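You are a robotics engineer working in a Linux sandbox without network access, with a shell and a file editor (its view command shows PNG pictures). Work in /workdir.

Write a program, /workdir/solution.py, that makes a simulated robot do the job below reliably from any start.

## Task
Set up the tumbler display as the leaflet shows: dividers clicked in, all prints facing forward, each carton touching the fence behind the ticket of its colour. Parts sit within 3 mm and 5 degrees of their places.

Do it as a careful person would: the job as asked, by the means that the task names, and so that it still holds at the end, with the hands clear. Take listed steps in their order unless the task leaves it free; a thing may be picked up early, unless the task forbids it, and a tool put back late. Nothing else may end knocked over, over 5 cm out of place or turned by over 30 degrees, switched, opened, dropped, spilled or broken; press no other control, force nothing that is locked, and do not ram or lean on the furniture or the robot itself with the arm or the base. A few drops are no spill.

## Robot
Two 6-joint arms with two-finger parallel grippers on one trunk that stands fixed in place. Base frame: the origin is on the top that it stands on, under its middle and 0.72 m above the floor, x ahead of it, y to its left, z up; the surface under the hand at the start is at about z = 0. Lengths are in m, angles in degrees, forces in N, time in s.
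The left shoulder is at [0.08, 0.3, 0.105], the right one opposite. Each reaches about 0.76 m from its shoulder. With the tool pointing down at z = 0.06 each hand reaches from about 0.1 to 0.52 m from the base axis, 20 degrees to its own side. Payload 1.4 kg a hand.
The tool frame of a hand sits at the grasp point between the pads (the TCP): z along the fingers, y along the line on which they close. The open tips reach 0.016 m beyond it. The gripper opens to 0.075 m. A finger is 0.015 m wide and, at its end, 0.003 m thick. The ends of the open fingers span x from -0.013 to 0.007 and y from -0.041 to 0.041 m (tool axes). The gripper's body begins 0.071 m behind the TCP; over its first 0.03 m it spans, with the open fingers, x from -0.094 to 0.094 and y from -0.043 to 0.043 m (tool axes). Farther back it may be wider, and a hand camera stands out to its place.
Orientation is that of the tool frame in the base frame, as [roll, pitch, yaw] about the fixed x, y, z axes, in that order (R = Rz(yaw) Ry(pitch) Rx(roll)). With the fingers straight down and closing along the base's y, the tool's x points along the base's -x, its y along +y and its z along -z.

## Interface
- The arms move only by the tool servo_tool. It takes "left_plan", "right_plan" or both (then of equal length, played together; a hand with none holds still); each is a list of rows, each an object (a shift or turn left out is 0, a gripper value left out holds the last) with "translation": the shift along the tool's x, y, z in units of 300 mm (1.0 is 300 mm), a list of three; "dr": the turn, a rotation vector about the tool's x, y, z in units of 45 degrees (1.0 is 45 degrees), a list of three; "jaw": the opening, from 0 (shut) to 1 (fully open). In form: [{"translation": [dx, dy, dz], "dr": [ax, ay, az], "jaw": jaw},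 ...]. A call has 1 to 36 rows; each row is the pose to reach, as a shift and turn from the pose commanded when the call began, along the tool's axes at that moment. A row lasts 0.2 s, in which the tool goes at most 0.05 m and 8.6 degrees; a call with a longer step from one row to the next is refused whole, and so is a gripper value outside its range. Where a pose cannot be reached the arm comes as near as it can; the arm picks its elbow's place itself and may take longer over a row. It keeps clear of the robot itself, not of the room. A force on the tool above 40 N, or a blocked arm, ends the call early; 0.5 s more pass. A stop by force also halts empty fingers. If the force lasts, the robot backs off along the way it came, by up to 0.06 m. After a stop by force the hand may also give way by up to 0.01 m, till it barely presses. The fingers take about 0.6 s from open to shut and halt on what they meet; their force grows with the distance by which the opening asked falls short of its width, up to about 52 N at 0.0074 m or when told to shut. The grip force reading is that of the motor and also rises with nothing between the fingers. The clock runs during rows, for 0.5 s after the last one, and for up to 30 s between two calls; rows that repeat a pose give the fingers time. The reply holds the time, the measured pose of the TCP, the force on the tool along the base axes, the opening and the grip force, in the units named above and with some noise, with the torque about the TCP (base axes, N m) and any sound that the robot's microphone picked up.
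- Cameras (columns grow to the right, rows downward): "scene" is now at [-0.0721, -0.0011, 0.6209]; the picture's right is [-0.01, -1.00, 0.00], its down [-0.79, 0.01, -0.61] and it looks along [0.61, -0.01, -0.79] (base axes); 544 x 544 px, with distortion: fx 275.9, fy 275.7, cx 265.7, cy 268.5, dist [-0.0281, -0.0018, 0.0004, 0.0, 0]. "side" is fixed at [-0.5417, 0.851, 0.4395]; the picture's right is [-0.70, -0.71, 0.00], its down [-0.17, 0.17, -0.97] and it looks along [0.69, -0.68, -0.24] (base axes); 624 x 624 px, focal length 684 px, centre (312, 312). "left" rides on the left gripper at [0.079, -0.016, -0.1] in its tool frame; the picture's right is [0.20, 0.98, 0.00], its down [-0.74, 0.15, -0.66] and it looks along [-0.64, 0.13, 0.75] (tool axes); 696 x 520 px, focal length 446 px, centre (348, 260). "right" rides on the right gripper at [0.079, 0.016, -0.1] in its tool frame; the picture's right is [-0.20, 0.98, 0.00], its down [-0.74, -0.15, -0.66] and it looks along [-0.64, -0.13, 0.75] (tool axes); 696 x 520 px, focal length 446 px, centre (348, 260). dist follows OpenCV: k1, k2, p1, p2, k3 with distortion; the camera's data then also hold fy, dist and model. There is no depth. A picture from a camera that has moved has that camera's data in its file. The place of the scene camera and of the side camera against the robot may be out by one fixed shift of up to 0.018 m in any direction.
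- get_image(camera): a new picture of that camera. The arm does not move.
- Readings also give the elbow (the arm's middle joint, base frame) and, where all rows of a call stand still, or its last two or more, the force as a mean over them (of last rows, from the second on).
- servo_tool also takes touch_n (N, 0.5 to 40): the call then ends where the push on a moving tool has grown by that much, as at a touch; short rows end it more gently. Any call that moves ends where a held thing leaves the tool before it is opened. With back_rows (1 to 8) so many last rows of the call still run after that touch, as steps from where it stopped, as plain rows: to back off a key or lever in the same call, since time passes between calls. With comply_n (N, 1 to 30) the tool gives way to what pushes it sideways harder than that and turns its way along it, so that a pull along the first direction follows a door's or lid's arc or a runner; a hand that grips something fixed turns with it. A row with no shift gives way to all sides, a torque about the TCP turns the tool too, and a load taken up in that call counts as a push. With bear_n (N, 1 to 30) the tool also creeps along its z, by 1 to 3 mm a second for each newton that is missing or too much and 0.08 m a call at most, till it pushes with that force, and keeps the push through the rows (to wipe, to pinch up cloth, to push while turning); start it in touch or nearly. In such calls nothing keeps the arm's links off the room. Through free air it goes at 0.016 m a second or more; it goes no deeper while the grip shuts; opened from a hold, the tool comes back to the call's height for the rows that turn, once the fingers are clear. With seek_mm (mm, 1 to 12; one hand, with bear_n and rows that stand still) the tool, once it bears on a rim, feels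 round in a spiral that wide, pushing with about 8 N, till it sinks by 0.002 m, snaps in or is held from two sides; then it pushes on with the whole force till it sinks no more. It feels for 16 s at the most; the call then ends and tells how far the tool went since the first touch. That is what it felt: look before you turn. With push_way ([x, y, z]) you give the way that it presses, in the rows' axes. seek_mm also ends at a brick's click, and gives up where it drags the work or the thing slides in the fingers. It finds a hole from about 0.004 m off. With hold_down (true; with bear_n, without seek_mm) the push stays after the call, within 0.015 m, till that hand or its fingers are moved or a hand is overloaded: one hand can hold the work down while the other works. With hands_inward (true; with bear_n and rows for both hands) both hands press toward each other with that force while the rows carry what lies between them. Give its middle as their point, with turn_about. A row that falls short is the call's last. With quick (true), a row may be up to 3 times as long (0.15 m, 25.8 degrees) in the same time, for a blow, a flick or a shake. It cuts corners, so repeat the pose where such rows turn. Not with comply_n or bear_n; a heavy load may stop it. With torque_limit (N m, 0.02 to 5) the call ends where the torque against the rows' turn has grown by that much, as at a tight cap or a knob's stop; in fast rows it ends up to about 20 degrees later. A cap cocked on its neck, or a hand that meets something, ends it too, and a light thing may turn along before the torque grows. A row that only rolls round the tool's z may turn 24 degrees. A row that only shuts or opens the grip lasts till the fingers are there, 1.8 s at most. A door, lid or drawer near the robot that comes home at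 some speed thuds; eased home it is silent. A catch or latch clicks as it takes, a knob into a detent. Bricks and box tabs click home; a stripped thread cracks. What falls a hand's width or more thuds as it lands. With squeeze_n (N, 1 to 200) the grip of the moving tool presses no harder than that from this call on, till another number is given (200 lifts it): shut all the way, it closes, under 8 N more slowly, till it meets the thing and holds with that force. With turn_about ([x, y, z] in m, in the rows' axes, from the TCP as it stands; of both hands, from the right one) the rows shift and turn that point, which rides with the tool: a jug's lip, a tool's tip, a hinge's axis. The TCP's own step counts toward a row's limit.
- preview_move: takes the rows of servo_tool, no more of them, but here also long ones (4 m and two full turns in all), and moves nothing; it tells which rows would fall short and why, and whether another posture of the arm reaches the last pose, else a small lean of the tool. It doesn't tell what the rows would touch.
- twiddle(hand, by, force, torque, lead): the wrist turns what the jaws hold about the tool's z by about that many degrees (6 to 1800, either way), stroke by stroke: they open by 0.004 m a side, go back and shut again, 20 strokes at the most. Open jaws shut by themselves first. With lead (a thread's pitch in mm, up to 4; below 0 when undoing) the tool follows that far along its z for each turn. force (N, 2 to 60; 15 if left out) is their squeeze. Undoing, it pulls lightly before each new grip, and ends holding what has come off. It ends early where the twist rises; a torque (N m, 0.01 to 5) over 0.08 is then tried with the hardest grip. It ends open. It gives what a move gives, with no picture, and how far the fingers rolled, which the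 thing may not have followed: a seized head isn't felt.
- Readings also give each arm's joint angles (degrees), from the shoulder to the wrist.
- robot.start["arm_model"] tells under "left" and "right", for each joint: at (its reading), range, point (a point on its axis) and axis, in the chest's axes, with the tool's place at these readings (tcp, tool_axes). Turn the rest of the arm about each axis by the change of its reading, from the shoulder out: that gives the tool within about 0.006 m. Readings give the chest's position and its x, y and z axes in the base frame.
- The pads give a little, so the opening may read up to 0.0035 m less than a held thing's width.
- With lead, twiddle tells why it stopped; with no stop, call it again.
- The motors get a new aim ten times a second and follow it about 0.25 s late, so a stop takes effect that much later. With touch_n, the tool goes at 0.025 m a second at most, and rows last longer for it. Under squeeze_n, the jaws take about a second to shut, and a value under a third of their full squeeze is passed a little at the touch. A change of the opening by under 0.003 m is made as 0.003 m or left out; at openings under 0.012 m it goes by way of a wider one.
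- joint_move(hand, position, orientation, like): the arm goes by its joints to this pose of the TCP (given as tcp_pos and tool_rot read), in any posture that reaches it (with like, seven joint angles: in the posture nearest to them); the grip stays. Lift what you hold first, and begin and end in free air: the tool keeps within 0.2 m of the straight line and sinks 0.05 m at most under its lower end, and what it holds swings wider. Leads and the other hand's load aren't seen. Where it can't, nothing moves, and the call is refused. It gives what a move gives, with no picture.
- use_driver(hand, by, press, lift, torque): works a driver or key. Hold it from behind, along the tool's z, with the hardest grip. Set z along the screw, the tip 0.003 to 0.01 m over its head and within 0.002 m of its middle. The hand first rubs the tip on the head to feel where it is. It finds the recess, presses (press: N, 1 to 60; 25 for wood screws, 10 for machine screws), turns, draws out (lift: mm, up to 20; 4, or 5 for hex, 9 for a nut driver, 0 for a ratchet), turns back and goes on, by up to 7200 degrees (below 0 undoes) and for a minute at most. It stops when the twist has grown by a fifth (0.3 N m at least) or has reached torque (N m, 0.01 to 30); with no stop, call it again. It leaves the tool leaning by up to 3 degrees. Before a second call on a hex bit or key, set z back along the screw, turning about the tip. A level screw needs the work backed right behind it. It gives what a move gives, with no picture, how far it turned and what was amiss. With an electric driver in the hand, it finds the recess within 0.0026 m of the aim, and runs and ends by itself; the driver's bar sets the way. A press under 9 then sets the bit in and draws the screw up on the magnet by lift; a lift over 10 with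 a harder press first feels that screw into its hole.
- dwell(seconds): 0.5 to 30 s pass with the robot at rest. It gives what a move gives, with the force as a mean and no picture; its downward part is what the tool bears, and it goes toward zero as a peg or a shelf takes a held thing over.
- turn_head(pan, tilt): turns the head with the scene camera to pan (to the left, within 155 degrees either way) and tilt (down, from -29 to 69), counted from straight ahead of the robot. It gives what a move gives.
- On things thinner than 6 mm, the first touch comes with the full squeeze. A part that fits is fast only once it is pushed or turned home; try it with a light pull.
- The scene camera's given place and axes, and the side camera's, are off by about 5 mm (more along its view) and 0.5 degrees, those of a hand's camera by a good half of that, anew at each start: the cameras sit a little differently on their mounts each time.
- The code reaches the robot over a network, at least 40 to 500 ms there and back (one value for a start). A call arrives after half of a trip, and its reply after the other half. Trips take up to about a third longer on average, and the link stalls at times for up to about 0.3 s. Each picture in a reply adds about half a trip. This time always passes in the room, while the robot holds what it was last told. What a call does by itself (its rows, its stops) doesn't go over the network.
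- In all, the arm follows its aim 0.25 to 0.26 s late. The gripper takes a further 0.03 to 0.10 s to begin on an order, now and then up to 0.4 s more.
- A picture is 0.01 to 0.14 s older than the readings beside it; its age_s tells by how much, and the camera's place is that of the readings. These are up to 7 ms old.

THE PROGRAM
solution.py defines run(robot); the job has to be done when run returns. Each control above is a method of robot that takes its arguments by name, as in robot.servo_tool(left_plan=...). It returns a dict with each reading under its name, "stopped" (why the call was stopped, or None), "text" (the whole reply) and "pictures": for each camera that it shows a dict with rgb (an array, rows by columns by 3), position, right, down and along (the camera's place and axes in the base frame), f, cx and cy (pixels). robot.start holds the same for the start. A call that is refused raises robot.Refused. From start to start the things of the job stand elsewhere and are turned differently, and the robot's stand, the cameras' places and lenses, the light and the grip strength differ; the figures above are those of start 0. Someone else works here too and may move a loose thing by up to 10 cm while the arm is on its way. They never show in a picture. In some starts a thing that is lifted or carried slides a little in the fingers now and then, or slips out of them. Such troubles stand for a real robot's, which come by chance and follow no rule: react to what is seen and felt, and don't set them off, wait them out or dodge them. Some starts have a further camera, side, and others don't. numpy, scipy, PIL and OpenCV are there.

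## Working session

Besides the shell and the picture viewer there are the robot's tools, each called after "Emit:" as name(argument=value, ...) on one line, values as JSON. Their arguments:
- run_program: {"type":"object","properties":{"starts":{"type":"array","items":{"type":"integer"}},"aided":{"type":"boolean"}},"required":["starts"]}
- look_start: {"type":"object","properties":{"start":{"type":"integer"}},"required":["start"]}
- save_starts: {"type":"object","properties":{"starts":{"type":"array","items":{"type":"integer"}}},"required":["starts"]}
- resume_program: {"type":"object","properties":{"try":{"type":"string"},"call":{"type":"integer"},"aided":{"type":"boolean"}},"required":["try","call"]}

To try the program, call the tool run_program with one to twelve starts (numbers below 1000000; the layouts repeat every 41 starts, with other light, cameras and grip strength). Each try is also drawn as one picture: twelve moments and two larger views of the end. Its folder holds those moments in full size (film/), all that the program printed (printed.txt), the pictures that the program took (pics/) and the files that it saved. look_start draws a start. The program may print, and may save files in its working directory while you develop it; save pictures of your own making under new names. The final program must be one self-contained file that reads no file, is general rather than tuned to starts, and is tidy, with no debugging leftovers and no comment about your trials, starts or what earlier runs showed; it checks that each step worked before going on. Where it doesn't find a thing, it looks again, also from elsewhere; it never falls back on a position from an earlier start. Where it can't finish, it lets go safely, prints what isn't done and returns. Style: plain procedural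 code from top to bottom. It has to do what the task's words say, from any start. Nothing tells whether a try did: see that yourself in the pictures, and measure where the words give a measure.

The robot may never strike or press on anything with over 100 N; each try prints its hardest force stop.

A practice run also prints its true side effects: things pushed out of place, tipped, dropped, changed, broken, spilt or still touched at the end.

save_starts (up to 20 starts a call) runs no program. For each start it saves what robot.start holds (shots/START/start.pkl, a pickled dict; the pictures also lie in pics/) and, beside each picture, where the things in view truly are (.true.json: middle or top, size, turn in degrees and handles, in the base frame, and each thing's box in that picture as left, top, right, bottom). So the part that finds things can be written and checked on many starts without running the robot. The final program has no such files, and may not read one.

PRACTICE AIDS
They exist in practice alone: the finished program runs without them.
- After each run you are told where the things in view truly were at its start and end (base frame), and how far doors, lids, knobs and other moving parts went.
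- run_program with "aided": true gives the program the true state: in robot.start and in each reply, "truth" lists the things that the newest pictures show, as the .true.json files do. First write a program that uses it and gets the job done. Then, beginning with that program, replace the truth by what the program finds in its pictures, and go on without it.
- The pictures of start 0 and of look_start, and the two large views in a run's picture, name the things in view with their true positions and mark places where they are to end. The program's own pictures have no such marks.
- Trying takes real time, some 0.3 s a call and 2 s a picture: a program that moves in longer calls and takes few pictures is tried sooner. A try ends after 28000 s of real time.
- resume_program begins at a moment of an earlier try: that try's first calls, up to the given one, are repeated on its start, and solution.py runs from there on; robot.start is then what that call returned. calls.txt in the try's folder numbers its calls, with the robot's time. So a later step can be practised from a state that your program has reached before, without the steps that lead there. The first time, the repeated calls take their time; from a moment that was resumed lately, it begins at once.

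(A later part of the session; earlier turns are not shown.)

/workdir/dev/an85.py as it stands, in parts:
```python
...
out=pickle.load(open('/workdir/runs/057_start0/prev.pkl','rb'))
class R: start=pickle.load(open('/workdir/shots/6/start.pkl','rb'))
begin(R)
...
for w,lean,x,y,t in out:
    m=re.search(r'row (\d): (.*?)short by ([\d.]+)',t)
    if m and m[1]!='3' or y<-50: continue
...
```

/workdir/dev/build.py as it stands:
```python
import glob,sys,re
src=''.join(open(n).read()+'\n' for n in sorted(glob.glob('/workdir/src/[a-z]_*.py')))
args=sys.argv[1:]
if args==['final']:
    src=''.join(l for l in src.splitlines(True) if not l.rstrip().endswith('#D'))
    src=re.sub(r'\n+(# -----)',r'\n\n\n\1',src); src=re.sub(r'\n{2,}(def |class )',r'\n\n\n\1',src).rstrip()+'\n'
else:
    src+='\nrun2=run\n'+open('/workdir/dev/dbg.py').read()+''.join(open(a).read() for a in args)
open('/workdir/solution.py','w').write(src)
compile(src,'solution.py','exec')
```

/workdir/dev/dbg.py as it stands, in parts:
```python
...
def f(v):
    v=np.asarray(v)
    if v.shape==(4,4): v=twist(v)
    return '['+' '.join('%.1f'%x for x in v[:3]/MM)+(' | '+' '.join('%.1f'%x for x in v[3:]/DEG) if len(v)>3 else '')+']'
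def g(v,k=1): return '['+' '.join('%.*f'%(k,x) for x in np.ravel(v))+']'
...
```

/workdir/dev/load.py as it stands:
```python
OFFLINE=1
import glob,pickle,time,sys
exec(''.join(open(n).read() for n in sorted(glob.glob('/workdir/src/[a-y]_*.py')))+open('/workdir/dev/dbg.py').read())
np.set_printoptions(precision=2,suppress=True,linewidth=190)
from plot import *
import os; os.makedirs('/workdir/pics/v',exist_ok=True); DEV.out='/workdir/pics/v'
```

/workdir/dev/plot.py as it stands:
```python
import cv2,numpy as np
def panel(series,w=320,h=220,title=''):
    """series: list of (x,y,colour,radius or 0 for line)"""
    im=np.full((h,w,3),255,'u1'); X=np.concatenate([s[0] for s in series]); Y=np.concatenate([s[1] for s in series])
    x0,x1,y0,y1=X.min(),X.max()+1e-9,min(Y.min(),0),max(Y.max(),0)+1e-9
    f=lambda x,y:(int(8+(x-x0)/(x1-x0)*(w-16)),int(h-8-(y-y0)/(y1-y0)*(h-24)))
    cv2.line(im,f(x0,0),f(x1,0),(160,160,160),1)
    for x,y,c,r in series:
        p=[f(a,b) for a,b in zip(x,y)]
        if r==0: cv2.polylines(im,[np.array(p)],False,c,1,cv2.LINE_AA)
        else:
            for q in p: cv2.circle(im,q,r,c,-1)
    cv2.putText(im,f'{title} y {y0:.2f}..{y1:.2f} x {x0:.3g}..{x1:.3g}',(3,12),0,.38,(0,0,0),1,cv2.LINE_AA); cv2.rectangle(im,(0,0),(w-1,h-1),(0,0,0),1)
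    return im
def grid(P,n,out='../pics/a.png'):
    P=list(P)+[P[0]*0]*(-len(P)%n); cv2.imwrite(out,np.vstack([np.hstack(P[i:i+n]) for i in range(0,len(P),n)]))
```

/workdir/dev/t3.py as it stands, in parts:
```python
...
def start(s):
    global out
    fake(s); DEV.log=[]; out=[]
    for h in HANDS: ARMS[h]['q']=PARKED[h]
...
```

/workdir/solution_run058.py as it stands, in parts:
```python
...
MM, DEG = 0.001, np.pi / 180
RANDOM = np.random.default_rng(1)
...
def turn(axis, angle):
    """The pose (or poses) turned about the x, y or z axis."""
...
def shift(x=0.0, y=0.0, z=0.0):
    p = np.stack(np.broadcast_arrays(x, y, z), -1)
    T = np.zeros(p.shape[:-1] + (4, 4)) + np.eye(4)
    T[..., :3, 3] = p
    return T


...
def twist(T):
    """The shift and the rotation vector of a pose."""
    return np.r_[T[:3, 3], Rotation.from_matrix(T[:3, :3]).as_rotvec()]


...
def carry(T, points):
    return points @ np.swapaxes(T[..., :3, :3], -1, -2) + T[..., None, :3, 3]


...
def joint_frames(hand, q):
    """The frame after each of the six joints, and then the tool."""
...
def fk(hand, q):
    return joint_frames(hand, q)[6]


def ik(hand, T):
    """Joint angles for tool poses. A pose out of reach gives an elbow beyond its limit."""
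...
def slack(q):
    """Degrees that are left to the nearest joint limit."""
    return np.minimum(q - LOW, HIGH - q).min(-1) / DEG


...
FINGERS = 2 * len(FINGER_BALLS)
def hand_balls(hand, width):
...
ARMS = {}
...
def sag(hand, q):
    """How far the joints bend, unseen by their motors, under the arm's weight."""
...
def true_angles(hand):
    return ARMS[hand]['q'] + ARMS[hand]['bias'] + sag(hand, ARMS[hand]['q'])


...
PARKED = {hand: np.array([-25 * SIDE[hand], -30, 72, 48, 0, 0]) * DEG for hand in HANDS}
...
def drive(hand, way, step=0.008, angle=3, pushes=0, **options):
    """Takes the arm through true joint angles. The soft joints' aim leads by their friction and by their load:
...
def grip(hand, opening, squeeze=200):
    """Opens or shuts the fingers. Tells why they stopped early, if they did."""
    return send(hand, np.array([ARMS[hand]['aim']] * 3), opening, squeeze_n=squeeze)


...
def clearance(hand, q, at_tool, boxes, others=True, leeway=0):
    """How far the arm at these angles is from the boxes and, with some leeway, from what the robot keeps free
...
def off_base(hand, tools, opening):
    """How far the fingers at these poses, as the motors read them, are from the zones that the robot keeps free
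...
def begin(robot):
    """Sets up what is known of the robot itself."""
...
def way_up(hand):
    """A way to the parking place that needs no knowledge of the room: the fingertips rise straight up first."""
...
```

```bash
cd /workdir; cat dev/chk.py; python3 dev/chk.py <<'E'
3040; D 257 -129 19 -35; f 228 -172 25 145; h 298 -72 102 -35; c 193 -111 81 -33; y 160 -154 26 -35; c 247 -147 81 -32; p 214 -192 26 -35; c 304 -182 81 -32; d 343 -179 36 146; d 289 -142 36 -35; d 235 -104 36 -35; d 181 -66 36 -35
3010; D 315 -283 19 -81; f 263 -290 25 -81; h 386 -272 102 -81; c 282 -220 81 -82; y 230 -228 26 -81; c 293 -284 81 -83; p 240 -293 26 -81; c 302 -349 81 -83; b 249 -359 26 -81; d 337 -379 36 -81; d 327 -314 36 -81; d 318 -249 36 -81; d 308 -184 36 -81
3011; D 253 -190 19 125; f 296 -159 25 125; h 194 -231 102 125; c 309 -229 81 125; y 353 -201 26 125; c 272 -177 81 125; p 315 -146 26 125; c 235 -124 81 125; b 278 -93 26 125; d 228 -168 36 -55; d 304 -276 36 126; d 266 -222 36 125; d 190 -114 36 -55
E
ls runs/058_start3040 runs/058_start3040/pics | head -20; head -5 runs/058_start3040/calls.txt | cut -c1-400; grep -n "reach\|short" runs/058_start3040/calls.txt | cut -c1-400 | tail -20
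```

```text
# stdin: one line a start: "label; kind x y z yaw; ..." (mm), the deck first
import sys,numpy as np
for line in sys.stdin:
    if not line.strip(): continue
    label,*items=[x.split() for x in line.strip().split(';')]
    _,*d=items[0]; X,Y,_,W=map(float,d); P=[(k,np.array(list(map(float,v)))) for k,*v in items[1:]]
    def errs(w):
        c,s=np.cos(np.radians(w)),np.sin(np.radians(w)); out=[]
        for k,(x,y,z,yaw) in P:
            x,y=c*(x-X)+s*(y-Y),-s*(x-X)+c*(y-Y)
            near=lambda xs:min(xs,key=lambda a:abs(a-x))
            G={'h':(0,72,102),'f':(0,-52,25),'d':(near((-99,-33,33,99)),8,36),'c':(near((-66,0,66)),-22.5,81),'y':(-66,-75,26),'p':(0,-75,26),'b':(66,-75,26)}[k]
            per=180 if k in 'fd' else 360
            out.append((x-G[0],y-G[1],z-G[2],(yaw-W+per/2)%per-per/2))
        return np.array(out)
    ds=[i for i,(k,_) in enumerate(P) if k in 'dytpb']
    w=min(W+np.linspace(-.5,.5,11),key=lambda w:(errs(w)[ds,:2]**2).sum()); E=errs(w)
    print(label[0],len(P),'parts; worst %.1f mm %.0f deg |'%(np.linalg.norm(E[:,:3],axis=1).max(),np.abs(E[:,3]).max()),' '.join('%s(%.1f,%.1f,%.0f)'%(k,*e[:3]) for (k,_),e in zip(P,E) if np.linalg.norm(e[:3])>1.4))
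3040 11 parts; worst 6.3 mm 3 deg | h(1.3,-1.8,0) c(3.1,0.9,0) c(2.0,2.0,0) c(2.8,5.7,0)
3010 12 parts; worst 2.6 mm 2 deg | c(-1.2,-0.8,0) c(-2.3,0.6,0) c(-2.6,-0.1,0) b(-0.6,-1.5,0)
3011 12 parts; worst 2.2 mm 1 deg | c(1.9,-1.0,0) c(-1.6,-0.6,0) b(-0.9,-1.1,0)
runs/058_start3040:
calls.txt
film
film.png
pics
printed.txt
solution.py

runs/058_start3040/pics:
000_left.json
000_left.png
000_right.json
000_right.png
000_scene.json
000_scene.png
000_side.json
000_side.png
002_left.json
002_left.png
005_right.json
1 4.7 s servo_tool
2 4.8 s get_image
3 10.9 s servo_tool
4 11.0 s get_image
5 11.3 s get_image
```

View /workdir/runs/058_start3040/film.png

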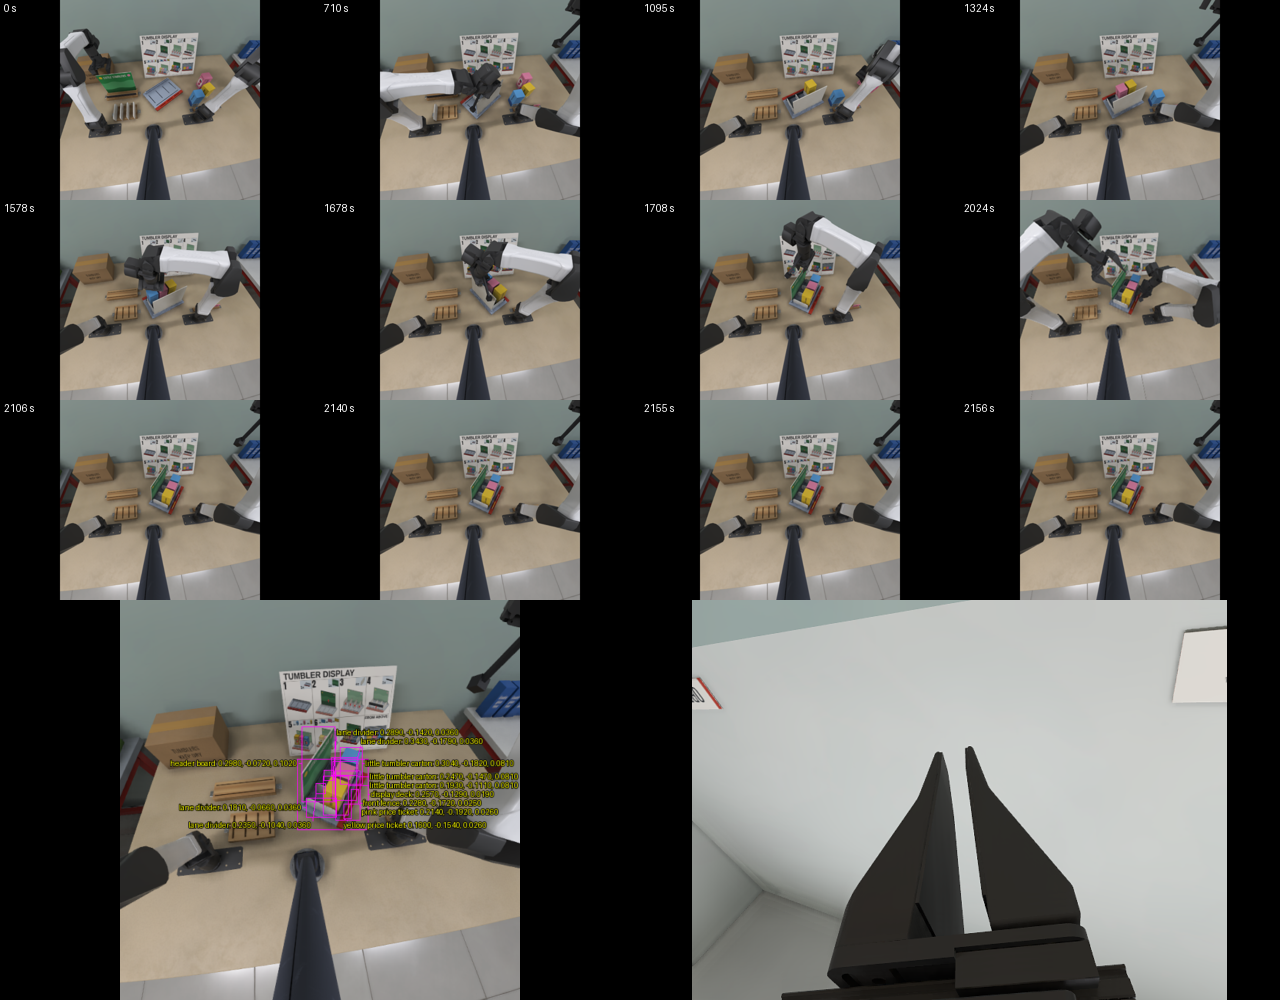

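```bash
cd /workdir/dev; cat > exp9.py <<'E'

def run2(robot):
    begin(robot)
    hand='right'
    def P(x,y,z,lean,roll=0,yaw=0): return shift(0.06+x*MM,-0.3+y*MM,z*MM)@turn(2,yaw*DEG)@turn(1,roll*DEG)@turn(0,lean*DEG)@turn(2,-np.pi/2)@turn(1,np.pi)
    drive(hand, way_up(hand), 0.025, 7)
    q0=true_angles(hand); q1=PARKED[hand].copy(); q1[0]=-60*DEG
    q2=ik(hand,P(75,-140,110,15)); q3=ik(hand,P(72,-90,60,32)); print(g(q3/DEG))
    drive(hand,np.vstack([np.linspace(q0,PARKED[hand],30),np.linspace(PARKED[hand],q1,30),np.linspace(q1,q2,30),np.linspace(q2,q3,30)]),0.025,7)
    out=[]
    grip(hand,0.009)
    A=fk(hand,ARMS[hand]['aim']); print(f(A),f(fk(hand,ARMS[hand]['q'])))
    while len(out)<900:
        p=RANDOM.uniform((54,-85,36,15,-10,-12),(68,-36,56,52,10,12)); G=P(*p); q=ik(hand,G)
        if off_base(hand,fk(hand,q+sag(hand,q)),0.009)<-0.003 or slack(q)<0.5: continue
        v=twist(inv(A)@G)
        r=robot.preview_move(right_plan=[{'translation':list(v[:3]/0.3),'dr':list(v[3:]/(45*DEG))}])
        out.append((p,G,r['text']))
    pickle.dump((A,out),open('prev.pkl','wb'))
E
python3 build.py exp9.py
```

```text
(no output)
```

Emit:
run_program(starts=[0], aided=true)

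```text
start 0: the program ran to its end; ended at 147 s after 904 calls; force stops 0; side effects: none; picture: runs/059_start0/film.png
truly, at the start (base frame, m): display deck middle [0.279, 0.031, 0.019], turned -168.0 degrees; front fence middle [0.438, 0.3, 0.023], turned -90.0 degrees; header board middle [0.484, 0.3, 0.1], turned -90.0 degrees; little tumbler carton middle [0.463, -0.308, 0.063], turned 82.0 degrees; yellow price ticket middle [0.27, -0.28, 0.024], turned -90.0 degrees; little tumbler carton middle [0.423, -0.399, 0.063], turned -14.0 degrees; pink price ticket middle [0.27, -0.342, 0.024], turned -90.0 degrees; little tumbler carton middle [0.424, -0.199, 0.063], turned -18.0 degrees; blue price ticket middle [0.27, -0.218, 0.024], turned -90.0 degrees; lane divider middle [0.31, 0.33, 0.034], turned -90.0 degrees; lane divider middle [0.31, 0.29, 0.034], turned -90.0 degrees; lane divider middle [0.31, 0.25, 0.034], turned -90.0 degrees; lane divider middle [0.31, 0.21, 0.034], turned -90.0 degrees; leaflet middle [0.696, -0.102, 0.133], turned -87.0 degrees
truly, at the end (base frame, m): display deck middle [0.279, 0.031, 0.019], turned -168.0 degrees; front fence middle [0.438, 0.3, 0.023], turned -90.0 degrees; header board middle [0.484, 0.3, 0.1], turned -90.0 degrees; little tumbler carton middle [0.463, -0.308, 0.063], turned 82.0 degrees; yellow price ticket middle [0.27, -0.28, 0.024], turned -90.0 degrees; little tumbler carton middle [0.423, -0.399, 0.063], turned -14.0 degrees; pink price ticket middle [0.27, -0.342, 0.024], turned -90.0 degrees; little tumbler carton middle [0.424, -0.199, 0.063], turned -18.0 degrees; blue price ticket middle [0.27, -0.218, 0.024], turned -90.0 degrees; lane divider middle [0.31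, 0.33, 0.034], turned -90.0 degrees; lane divider middle [0.31, 0.29, 0.034], turned -90.0 degrees; lane divider middle [0.31, 0.25, 0.034], turned -90.0 degrees; lane divider middle [0.31, 0.21, 0.034], turned -90.0 degrees
```

```bash
cd /workdir/dev; head -3 ../runs/059_start0/out.txt; cat > an90.py <<'E'
from load import *
import collections
class R: start=pickle.load(open('/workdir/shots/6/start.pkl','rb'))
begin(R); hand='right'
A,out=pickle.load(open('/workdir/runs/059_start0/prev.pkl','rb'))
print(collections.Counter(re.sub(r'[\d.]+','',t)[:110] for _,_,t in out))
P=np.array([o[0] for o in out]); G=np.array([o[1] for o in out]); B=np.array(['short by' in o[2] for o in out]); q=ik(hand,G)
ob=off_base(hand,fk(hand,q+sag(hand,q)),0.009)/MM
F=joint_frames(hand,q); b=hand_balls(hand,0.009)
c1=carry(inv(F[1])@G,b[:,:3])/MM; c0=carry(inv(F[0])@G,b[:,:3])/MM
own=clearance(hand,q,b[FINGERS:],[],False)/MM
def pl(x,y,t,m=slice(None)):
    x,y,Bm=x[m],y[m],B[m]
    return panel([(x[Bm],y[Bm]-y.mean(),(0,0,255),2),(x[~Bm],y[~Bm]-y.mean(),(0,160,0),2)],440,330,t+' mean %.1f'%y.mean())
m=ob>2
grid([pl(ob,own,'own vs offbase'),pl(P[:,3],own,'own vs lean',m),pl(P[:,3],P[:,5],'yaw vs lean',m),pl(P[:,4],P[:,5],'yaw vs roll',m),pl(c1[:,-4,0],c1[:,-4,1],'cam y vs x',m),pl(P[:,1],P[:,3],'lean vs y',m)],3)
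E
python3 an90.py
```

```text
[-71.5 5.8 128.1 76.8 -9.7 15.8]
  stopped: None ["right hand out of reach, approached as far as the arm can: row 29 (row 29: the arm would meet the robot's body; short by 0.017 m and 4.0 degrees)"]
[134.6 -402.7 67.7 | -111.1 -111.7 -28.8] [134.2 -405.8 70.8 | -111.9 -112.2 -27.5]
Counter({'every row is in reach': 885, "right hand would fall short: row  (row : the arm would meet the robot's body; short by  m and  degrees; no cle": 15})
```

View /workdir/pics/a.png

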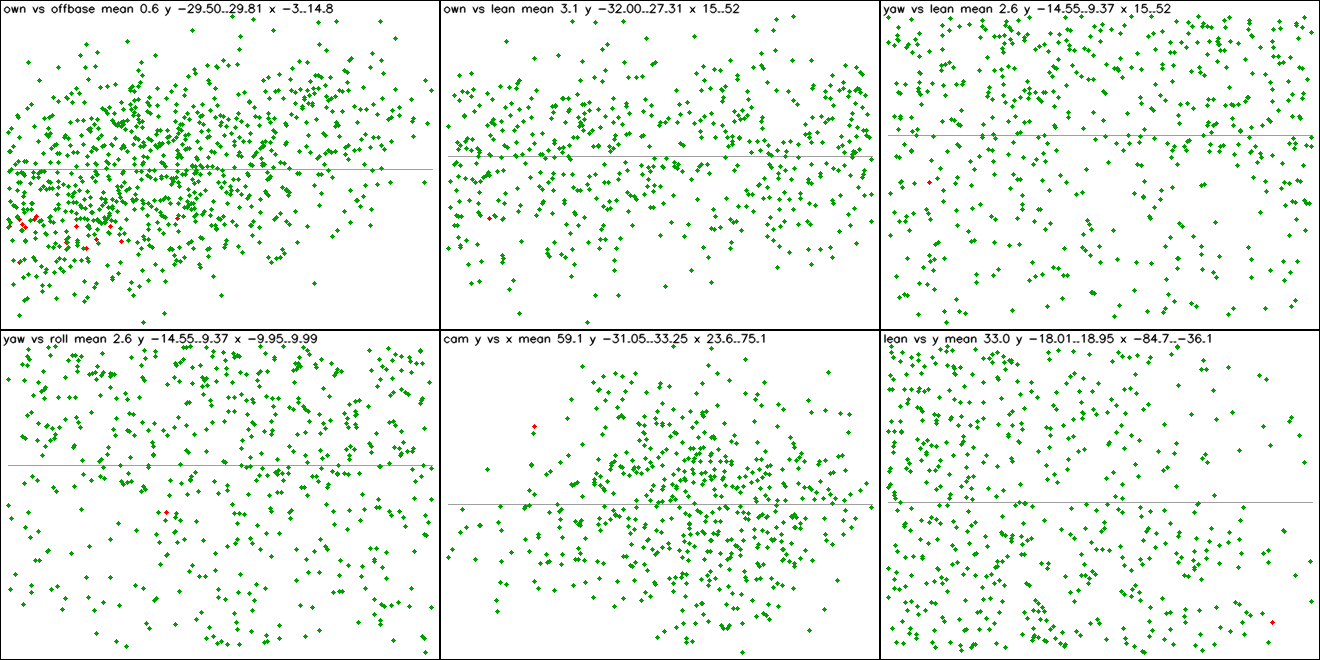

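```bash
cd /workdir; ls; ls src; wc -l src/*; cd dev; python3 build.py final; wc -l ../solution.py; diff ../solution.py ../solution_run058.py && echo same
```

```text
dev
pics
runs
shots
solution.py
solution_run053.py
solution_run058.py
src
src_bak11
src_bak12
src_bak13
src_bak14
src_bak15
src_bak16
start0
tab.py
a_geometry.py
b_shapes.py
c_vision.py
d_belief.py
e_motion.py
f_looking.py
f_search.py
g_grasps.py
h_parts.py
i_cartons.py
j_deck.py
k_fallen.py
l_survey.py
m_steps.py
z_run.py
   199 src/a_geometry.py
    93 src/b_shapes.py
   183 src/c_vision.py
   167 src/d_belief.py
   282 src/e_motion.py
    91 src/f_looking.py
   244 src/f_search.py
   167 src/g_grasps.py
   366 src/h_parts.py
   164 src/i_cartons.py
   186 src/j_deck.py
   256 src/k_fallen.py
   170 src/l_survey.py
   207 src/m_steps.py
    34 src/z_run.py
  2809 total
2769 ../solution.py
same
```

```bash
cd /workdir/src; cat e_motion.py
```

```text
# ---------------------------------------------------------------- moving an arm

ROOM = [box(shift(z=-1), (4000, 4000, 1000)), box(shift(-0.04), (150, 80, 700)), box(np.eye(4), (100, 100, 100))]
PARKED = {hand: np.array([-25 * SIDE[hand], -30, 72, 48, 0, 0]) * DEG for hand in HANDS}
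STIFFNESS = np.array([80, 80, 80, 10, 10, 10])
SHORT = 'the arm did not get there'
EMPTY = 0.0012
WEIGHT = {'header': 0.45, 'carton': 1.0}
RESERVE = np.array([0, 0, 6, 0, 6, 0]) * DEG
FRICTION = np.array([0.12, 0.25, 0.14, 0.16, 0.18, 0.16]) * DEG
# By how many degrees the corners of a way are scattered, from round to round, in each search for a better one.
SCATTERS = (0, 25, 15, 8, 30, 12, 6), (0, 4, 15, 8, 20, 10, 4), (50, 30, 15, 8, 20, 10, 4), (70, 40, 25, 12, 30, 15, 6)


class Trouble(Exception):
    """A step did not work."""


def troubles():
    """What ends a step early: a trouble, a refused call, or a fit or a plan that comes to nothing."""
    return Trouble, WORLD['robot'].Refused, ValueError, LookupError


def other(hand):
    return HANDS[1 - HANDS.index(hand)]


def read(reply):
    for hand, arm in ARMS.items():
        R = Rotation.from_euler('xyz', reply[hand + '_tool_rot'], degrees=True).as_matrix()
        q = (np.array(reply[hand + '_joint angles'])[[0, 1, 3, 4, 5, 6]] - (0, 0, 0, 0, 90, 0)) * DEG
        q[[0, 4, 5]] *= SIDE[hand]
        arm['q'] = read_angles(hand, pose(R, reply[hand + '_tcp_pos']), q)
        arm['width'] = reply[hand + '_gripper_width']
        arm['force'] = np.array(reply[hand + '_contact_force'])


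def check_grips():
    """Notes a part that has left the fingers as lost somewhere under them."""
    for hand in HANDS:
        for name in riders_of(hand):
            across = SIZE[THINGS[name]['kind']][np.abs(THINGS[name]['at'][1, :3]).argmax()] * MM
            if ARMS[hand]['width'] < max(EMPTY, across - 0.008):
                here = pose_of(name)
                set_thing(name, None, place(*here[:2, 3], yaw_of(here)), ON_TABLE, lost=True)
                raise Trouble(f'the {name} slipped out of the fingers')


def send(hand, aims, opening=None, **options):
    """Gives the motors these angles, a row each. Tells why the arm stopped early, if it did."""
    arm = ARMS[hand]
    for first in range(0, len(aims), 36):
        part = aims[first:first + 36]
        steps = [twist(inv(fk(hand, arm['aim'])) @ T) for T in fk(hand, part)]
        rows = [{'translation': list(v[:3] / 0.3), 'dr': list(v[3:] / (45 * DEG))} for v in steps]
        if opening is not None:
            rows[0]['jaw'] = float(np.clip(opening / OPENING, 0, 1))
        reply = WORLD['robot'].servo_tool(**{hand + '_plan': rows}, **options)
        DEV.sent(hand, part, opening, options, reply)  #D
        read(reply)
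        short = re.search(r'out of reach.*?row (\d+)', reply['text'])
        if reply['stopped']:
            arm['aim'] = arm['q']
        elif short:
            arm['aim'] = np.vstack([arm['aim'], part])[:int(short[1]) + 1][-2:].mean(0)
        else:
            arm['aim'] = part[-1]
        arm['heard'] += reply['text']
        check_grips()
        if reply['stopped'] or short:
            DEV.say('  stopped:', reply['stopped'], [x for x in reply['text'].splitlines() if 'short' in x])  #D
            return reply['stopped'] or SHORT
    return None


def in_rows(hand, way, step, angle):
    """Spaces rows along a finely sampled way, so that the tool goes at most a step and an angle from row to row."""
    D = inv(fk(hand, way[:-1])) @ fk(hand, way[1:])
    turns = Rotation.from_matrix(D[:, :3, :3]).magnitude()
    count = np.r_[0, np.cumsum(np.maximum(norm(D[:, :3, 3], axis=1) / step, turns / (angle * DEG)) + 1e-6)]
    marks = np.linspace(0, count[-1], int(count[-1]) + 2)[1:]
    return np.stack([np.interp(marks, count, angles) for angles in way.T], 1)


def drive(hand, way, step=0.008, angle=3, pushes=0, **options):
    """Takes the arm through true joint angles. The soft joints' aim leads by their friction and by their load:
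    what the hand holds, and the pushes that it is to give (forces, and torques about the origin).
    The elbow is never quite stretched, or it could bend through to the other side."""
    arm, tools = ARMS[hand], fk(hand, way)
    if slack(way[-1]) < -7:
        raise Trouble('a pose is out of reach')
    pushes = pushes + np.zeros((len(way), 6))
    for name in riders_of(hand):
        kind = THINGS[name]['kind']
        middle = (tools @ THINGS[name]['at'] @ shift(z=SIZE[kind][2] * MM / 2))[:, :3, 3]
        pushes += np.c_[0 * middle + (0, 0, 1), np.cross(middle, (0, 0, 1))] * WEIGHT.get(kind, 0)
    pushes[:, 3:] -= np.cross(tools[:, :3, 3], pushes[:, :3])
    way = motor_angles(hand, way) + arm['trim'] + np.einsum('nij,ni->nj', jacobian(hand, way), pushes) / STIFFNESS
    way += np.maximum(0, 27 * DEG - way[:, 2:3]) * (0, -0.5, 1, -0.5, 0, 0)
    aims = [arm['aim']]
    for before, now in zip(np.vstack([arm['aim'] - FRICTION * arm['lead'], way]), way):
        arm['lead'] = np.clip(arm['lead'] + (now - before) / (0.06 * DEG), -1, 1)
        aims.append(np.clip(now + FRICTION * arm['lead'], LOW - RESERVE, HIGH + RESERVE))
    return send(hand, in_rows(hand, np.array(aims), step, angle), **options)


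def reach(hand, T):
    """Joint angles for tool poses. Where the wrist cannot bend far enough, the tool leans outward about its TCP."""
    for _ in range(4):
        q = ik(hand, T)
        over = np.clip(q[..., 3] - ARMS[hand]['bias'][3] - HIGH[3] + DEG, 0, 6 * DEG)
        axis = shift(*T[..., :3, 3].T) @ turn(2, q[..., 0])
        T = axis @ turn(1, -0.7 * over) @ inv(axis) @ T
    return q


def between(A, B):
    """Poses along the straight line from A to B."""
    v = twist(inv(A) @ B)
    count = int(max(norm(v[:3]) / (4 * MM), norm(v[3:]) / DEG)) + 3
    return A @ small_moves(np.linspace(0, 1, count + 1)[1:, None] * v)


def glide(hand, goals, step=0.008, pushes=None, **options):
    """Takes the tool along straight lines through these poses, each with its push. With pushes, the first
    pose is where it should be already."""
    if pushes is None:
        goals, pushes = [pose_of(hand)] + goals, np.zeros((len(goals) + 1, 6))
    lines = [between(A, B) for A, B in zip(goals, goals[1:])]
    way = reach(hand, np.concatenate(lines))
    if slack(way).min() < -7:
        raise Trouble('a pose is out of reach')
    pushes = np.vstack([np.linspace(a, b, len(line) + 1)[1:] for a, b, line in zip(pushes, pushes[1:], lines)])
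    return drive(hand, way, step, pushes=pushes, **options)


def settle(hand, goal, point):
    """Takes the tool through free air to a pose, and trims the aim until the readings put a point that rides with
    the tool (base frame, at that pose) in its place."""
    arm = ARMS[hand]
    for _ in range(5):
        stop = glide(hand, [pose_of(hand), goal], 0.005, np.zeros((2, 6)))
        if stop and 'left the tool' not in stop:
            raise Trouble('the hand met something')
        miss = carry(pose_of(hand) @ inv(goal), point[None])[0] - point
        DEV.say('    settle', f(miss), g(arm['trim'] / DEG, 2))  #D
        if norm(miss) < 0.001:
            break
        arm['trim'] = np.clip(arm['trim'] + 0.7 * (ik(hand, goal) - true_angles(hand)), -0.8 * DEG, 0.8 * DEG)


def push(force, T):
    """A force along the axes of the frame T at its origin, as a force and a torque about the base frame's."""
    force = T[:3, :3] @ force
    return np.r_[force, np.cross(T[:3, 3], force)]


def grip(hand, opening, squeeze=200):
    """Opens or shuts the fingers. Tells why they stopped early, if they did."""
    return send(hand, np.array([ARMS[hand]['aim']] * 3), opening, squeeze_n=squeeze)


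def obstacles(*left_out):
    """Boxes for all that stands in the room, but for these things."""
    standing = [name for name, thing in THINGS.items() if thing['on'] not in HANDS and name not in left_out]
    zones = [box(pose_of(name), *zone) for name in standing for zone in KEEP_OUT.get(THINGS[name]['kind'], [])]
    return ROOM + boxes_of(standing) + zones + WORLD['unknown']


def load_balls(name):
    """Balls along the edges of a held thing, in the tool's frame."""
    points = THINGS[name]['shape']['points']
    points = points[np.unique(np.round(points / 0.025), axis=0, return_index=True)[1]]
    return np.c_[carry(THINGS[name]['at'], points), np.full(len(points), 0.003)]


def arm_boxes(hand, q):
    """The room that the other arm must leave to this one."""
    frames = joint_frames(hand, q)
    return [box(shift(*BASE[hand]), (130, 130, 150), (0, 0, -105)), box(frames[1], (150, 150, 350), (0, 0, -10)),
            box(frames[2], (170, 140, 330), (-20, 0, -10)), box(frames[6], (260, 150, 300), (5, 0, -260))]


def clearance(hand, q, at_tool, boxes, others=True, leeway=0):
    """How far the arm at these angles is from the boxes and, with some leeway, from what the robot keeps free
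    round itself. The other arm counts as it stands, or as parked."""
    centres, radii = arm_balls(hand, q, at_tool)
    tool, size = centres[..., -len(at_tool):, :], at_tool[:, 3]
    foot = tool - BASE[hand]
    foot[..., 2] = np.maximum(foot[..., 2], 0)
    frames = joint_frames(hand, q)
    least = ((frames[4][..., :3, 3] - BASE[hand]) * frames[0][..., :3, 0]).sum(-1) - 0.03
    upper = carry(inv(frames[1]), tool)
    upper[..., 2] -= np.clip(upper[..., 2], 0, UPPER)
    least = np.minimum(least, (np.minimum(norm(foot, axis=-1) - 0.07, norm(upper, axis=-1) - 0.055) - size).min(-1))
    rest = true_angles(other(hand)) if others else PARKED[other(hand)]
    least = np.minimum(least, gap(centres, radii, arm_boxes(other(hand), rest)))
    return np.minimum(least + leeway, gap(centres, radii, boxes))


def margins(hand, q):
    """How far the arm at these angles, with what it holds, is from the robot itself and from all else."""
    at_tool = np.vstack([hand_balls(hand, ARMS[hand]['width'])] + [load_balls(name) for name in riders_of(hand)])
    boxes = obstacles() + boxes_of(riders_of(other(hand)))
    return np.stack([clearance(hand, q, at_tool, []), gap(*arm_balls(hand, q, at_tool), boxes)], -1)


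def stand_off(hand, T):
    """Joint angles that bring the tool near a pose, but leave more room round the arm."""
    steps = np.vstack([np.zeros(3), RANDOM.normal(0, 0.03, (600, 3))])
    q = reach(hand, shift(*steps.T) @ T)
    (own, room), spare = margins(hand, q).T, slack(q - ARMS[hand]['bias'])
    fits = (spare > np.clip(spare[0], 0, 8) - 0.5) & (own > min(own[0], 0.02) - 0.001)
    best = (np.minimum(room, 0.04) - 0.15 * norm(steps, axis=1) + fits).argmax()
    DEV.say('    standoff', g(room[[0, best]] / MM, 0), g(steps[best] / MM, 0), g(own[[0, best]] / MM, 0), g(spare[[0, best]], 0))  #D
    return q[best]


def find_way(hand, start, goal):
    """A way between two sets of joint angles that keeps clear of the room, and how clear it is all along."""
    own, room = margins(hand, np.array([start, goal])).min(0)
    leeway, need = (max(0, 0.024 - own), 0), min(0.015, room - 0.003)
    marks = np.r_[np.linspace(0, 1, 10)[1:] ** 2, np.linspace(1, 2, 9)[1:], 3 - np.linspace(1, 0, 10)[1:] ** 2]
    blend = np.maximum(0, 1 - np.abs(marks[:, None] - np.arange(4)))
    for k, scatters in enumerate(SCATTERS * 3):
        best = np.linspace(start, goal, 4)
        if k % 2:
            best[1:3] = [stand_off(hand, fk(hand, end)) for end in (start, goal)]
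        for attempt, scatter in enumerate(scatters):
            ways = np.repeat(best[None], 70 if scatter else 1, 0)
            noise = RANDOM.normal(size=(len(ways) - 1, 2, 6)) * 0.6 + RANDOM.normal(size=(len(ways) - 1, 1, 6)) * 0.8
            ways[1:, 1:3] = np.clip(ways[1:, 1:3] + noise * scatter * DEG * (0.5, 0.8, 0.8, 1, 0.6, 0.6),
                                    LOW + 6 * DEG, HIGH - 6 * DEG)
            gaps = margins(hand, blend @ ways) + leeway
            lengths = norm(np.diff(blend @ ways, axis=1, prepend=ways[:, :1]), axis=-1)
            risk = (2500 * np.maximum(0, 0.045 - gaps) ** 2 + 2000 * np.maximum(0, need + 0.001 - gaps)).sum(-1)
            best = ways[(lengths * (1 + risk) + 0.02 * risk).sum(1).argmin()]
            way = np.vstack([np.linspace(a, b, 40, endpoint=False) for a, b in zip(best, best[1:])] + [goal])
            gaps = (margins(hand, way) + leeway).min(-1)
            if gaps.min() >= (need if attempt >= 3 else 0.027):
                DEV.say('    travel', hand, attempt, 'gap', g(gaps[[0, 30, 60, 90, -1]] / MM, 0), g(gaps.min() / MM), g(goal / DEG, 0), g(leeway[0] / MM, 0), 'room', g(margins(hand, way)[:, 1].min() / MM, 0))  #D
                return way, gaps
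    DEV.say('  no way', hand, g(gaps[::10] / MM, 0), g(start / DEG, 0), g(goal / DEG, 0))  #D
    raise Trouble('there is no clear way for the arm')


def take_aim(hand):
    """Works out the motors' aim from where the arm rests in free air."""
    ARMS[hand]['aim'] = ARMS[hand]['q'] + FRICTION * ARMS[hand]['lead']


def travel(hand, goal, opening=None):
    """Takes the arm to these true joint angles. The fingers shut to an opening before it, or open to it after.
    Rows only tell steps, so the motors' aim drifts from the one on record; where the arm stops shows how far."""
    arm = ARMS[hand]
    if opening is not None and opening < arm['width'] - 0.002:
        grip(hand, opening)
    arm['trim'] = np.zeros(6)
    for attempt in range(3):
        way, gaps = find_way(hand, true_angles(hand), goal)
        stop = drive(hand, way, np.clip(gaps * 0.9, 0.012, 0.044), 7.5)
        arrived = not stop and near(pose_of(hand), fk(hand, goal), 0.01)
        DEV.say('    arrive', f(inv(fk(hand, goal)) @ pose_of(hand)))  #D
        if not stop:
            arm['aim'] = arm['aim'] + (true_angles(hand) - goal) * (0.6 if arrived else 1)
        elif stop == SHORT:
            take_aim(hand)
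        if arrived:
            break
        if attempt == 2 or stop not in (None, SHORT):
            raise Trouble(stop or SHORT)
    if opening is not None and opening > arm['width'] + 0.002:
        grip(hand, opening)


def parked(hand):
    return np.abs(true_angles(hand) - PARKED[hand]).max() < 10 * DEG


def park(hand):
    if not parked(hand):
        travel(hand, PARKED[hand])
```

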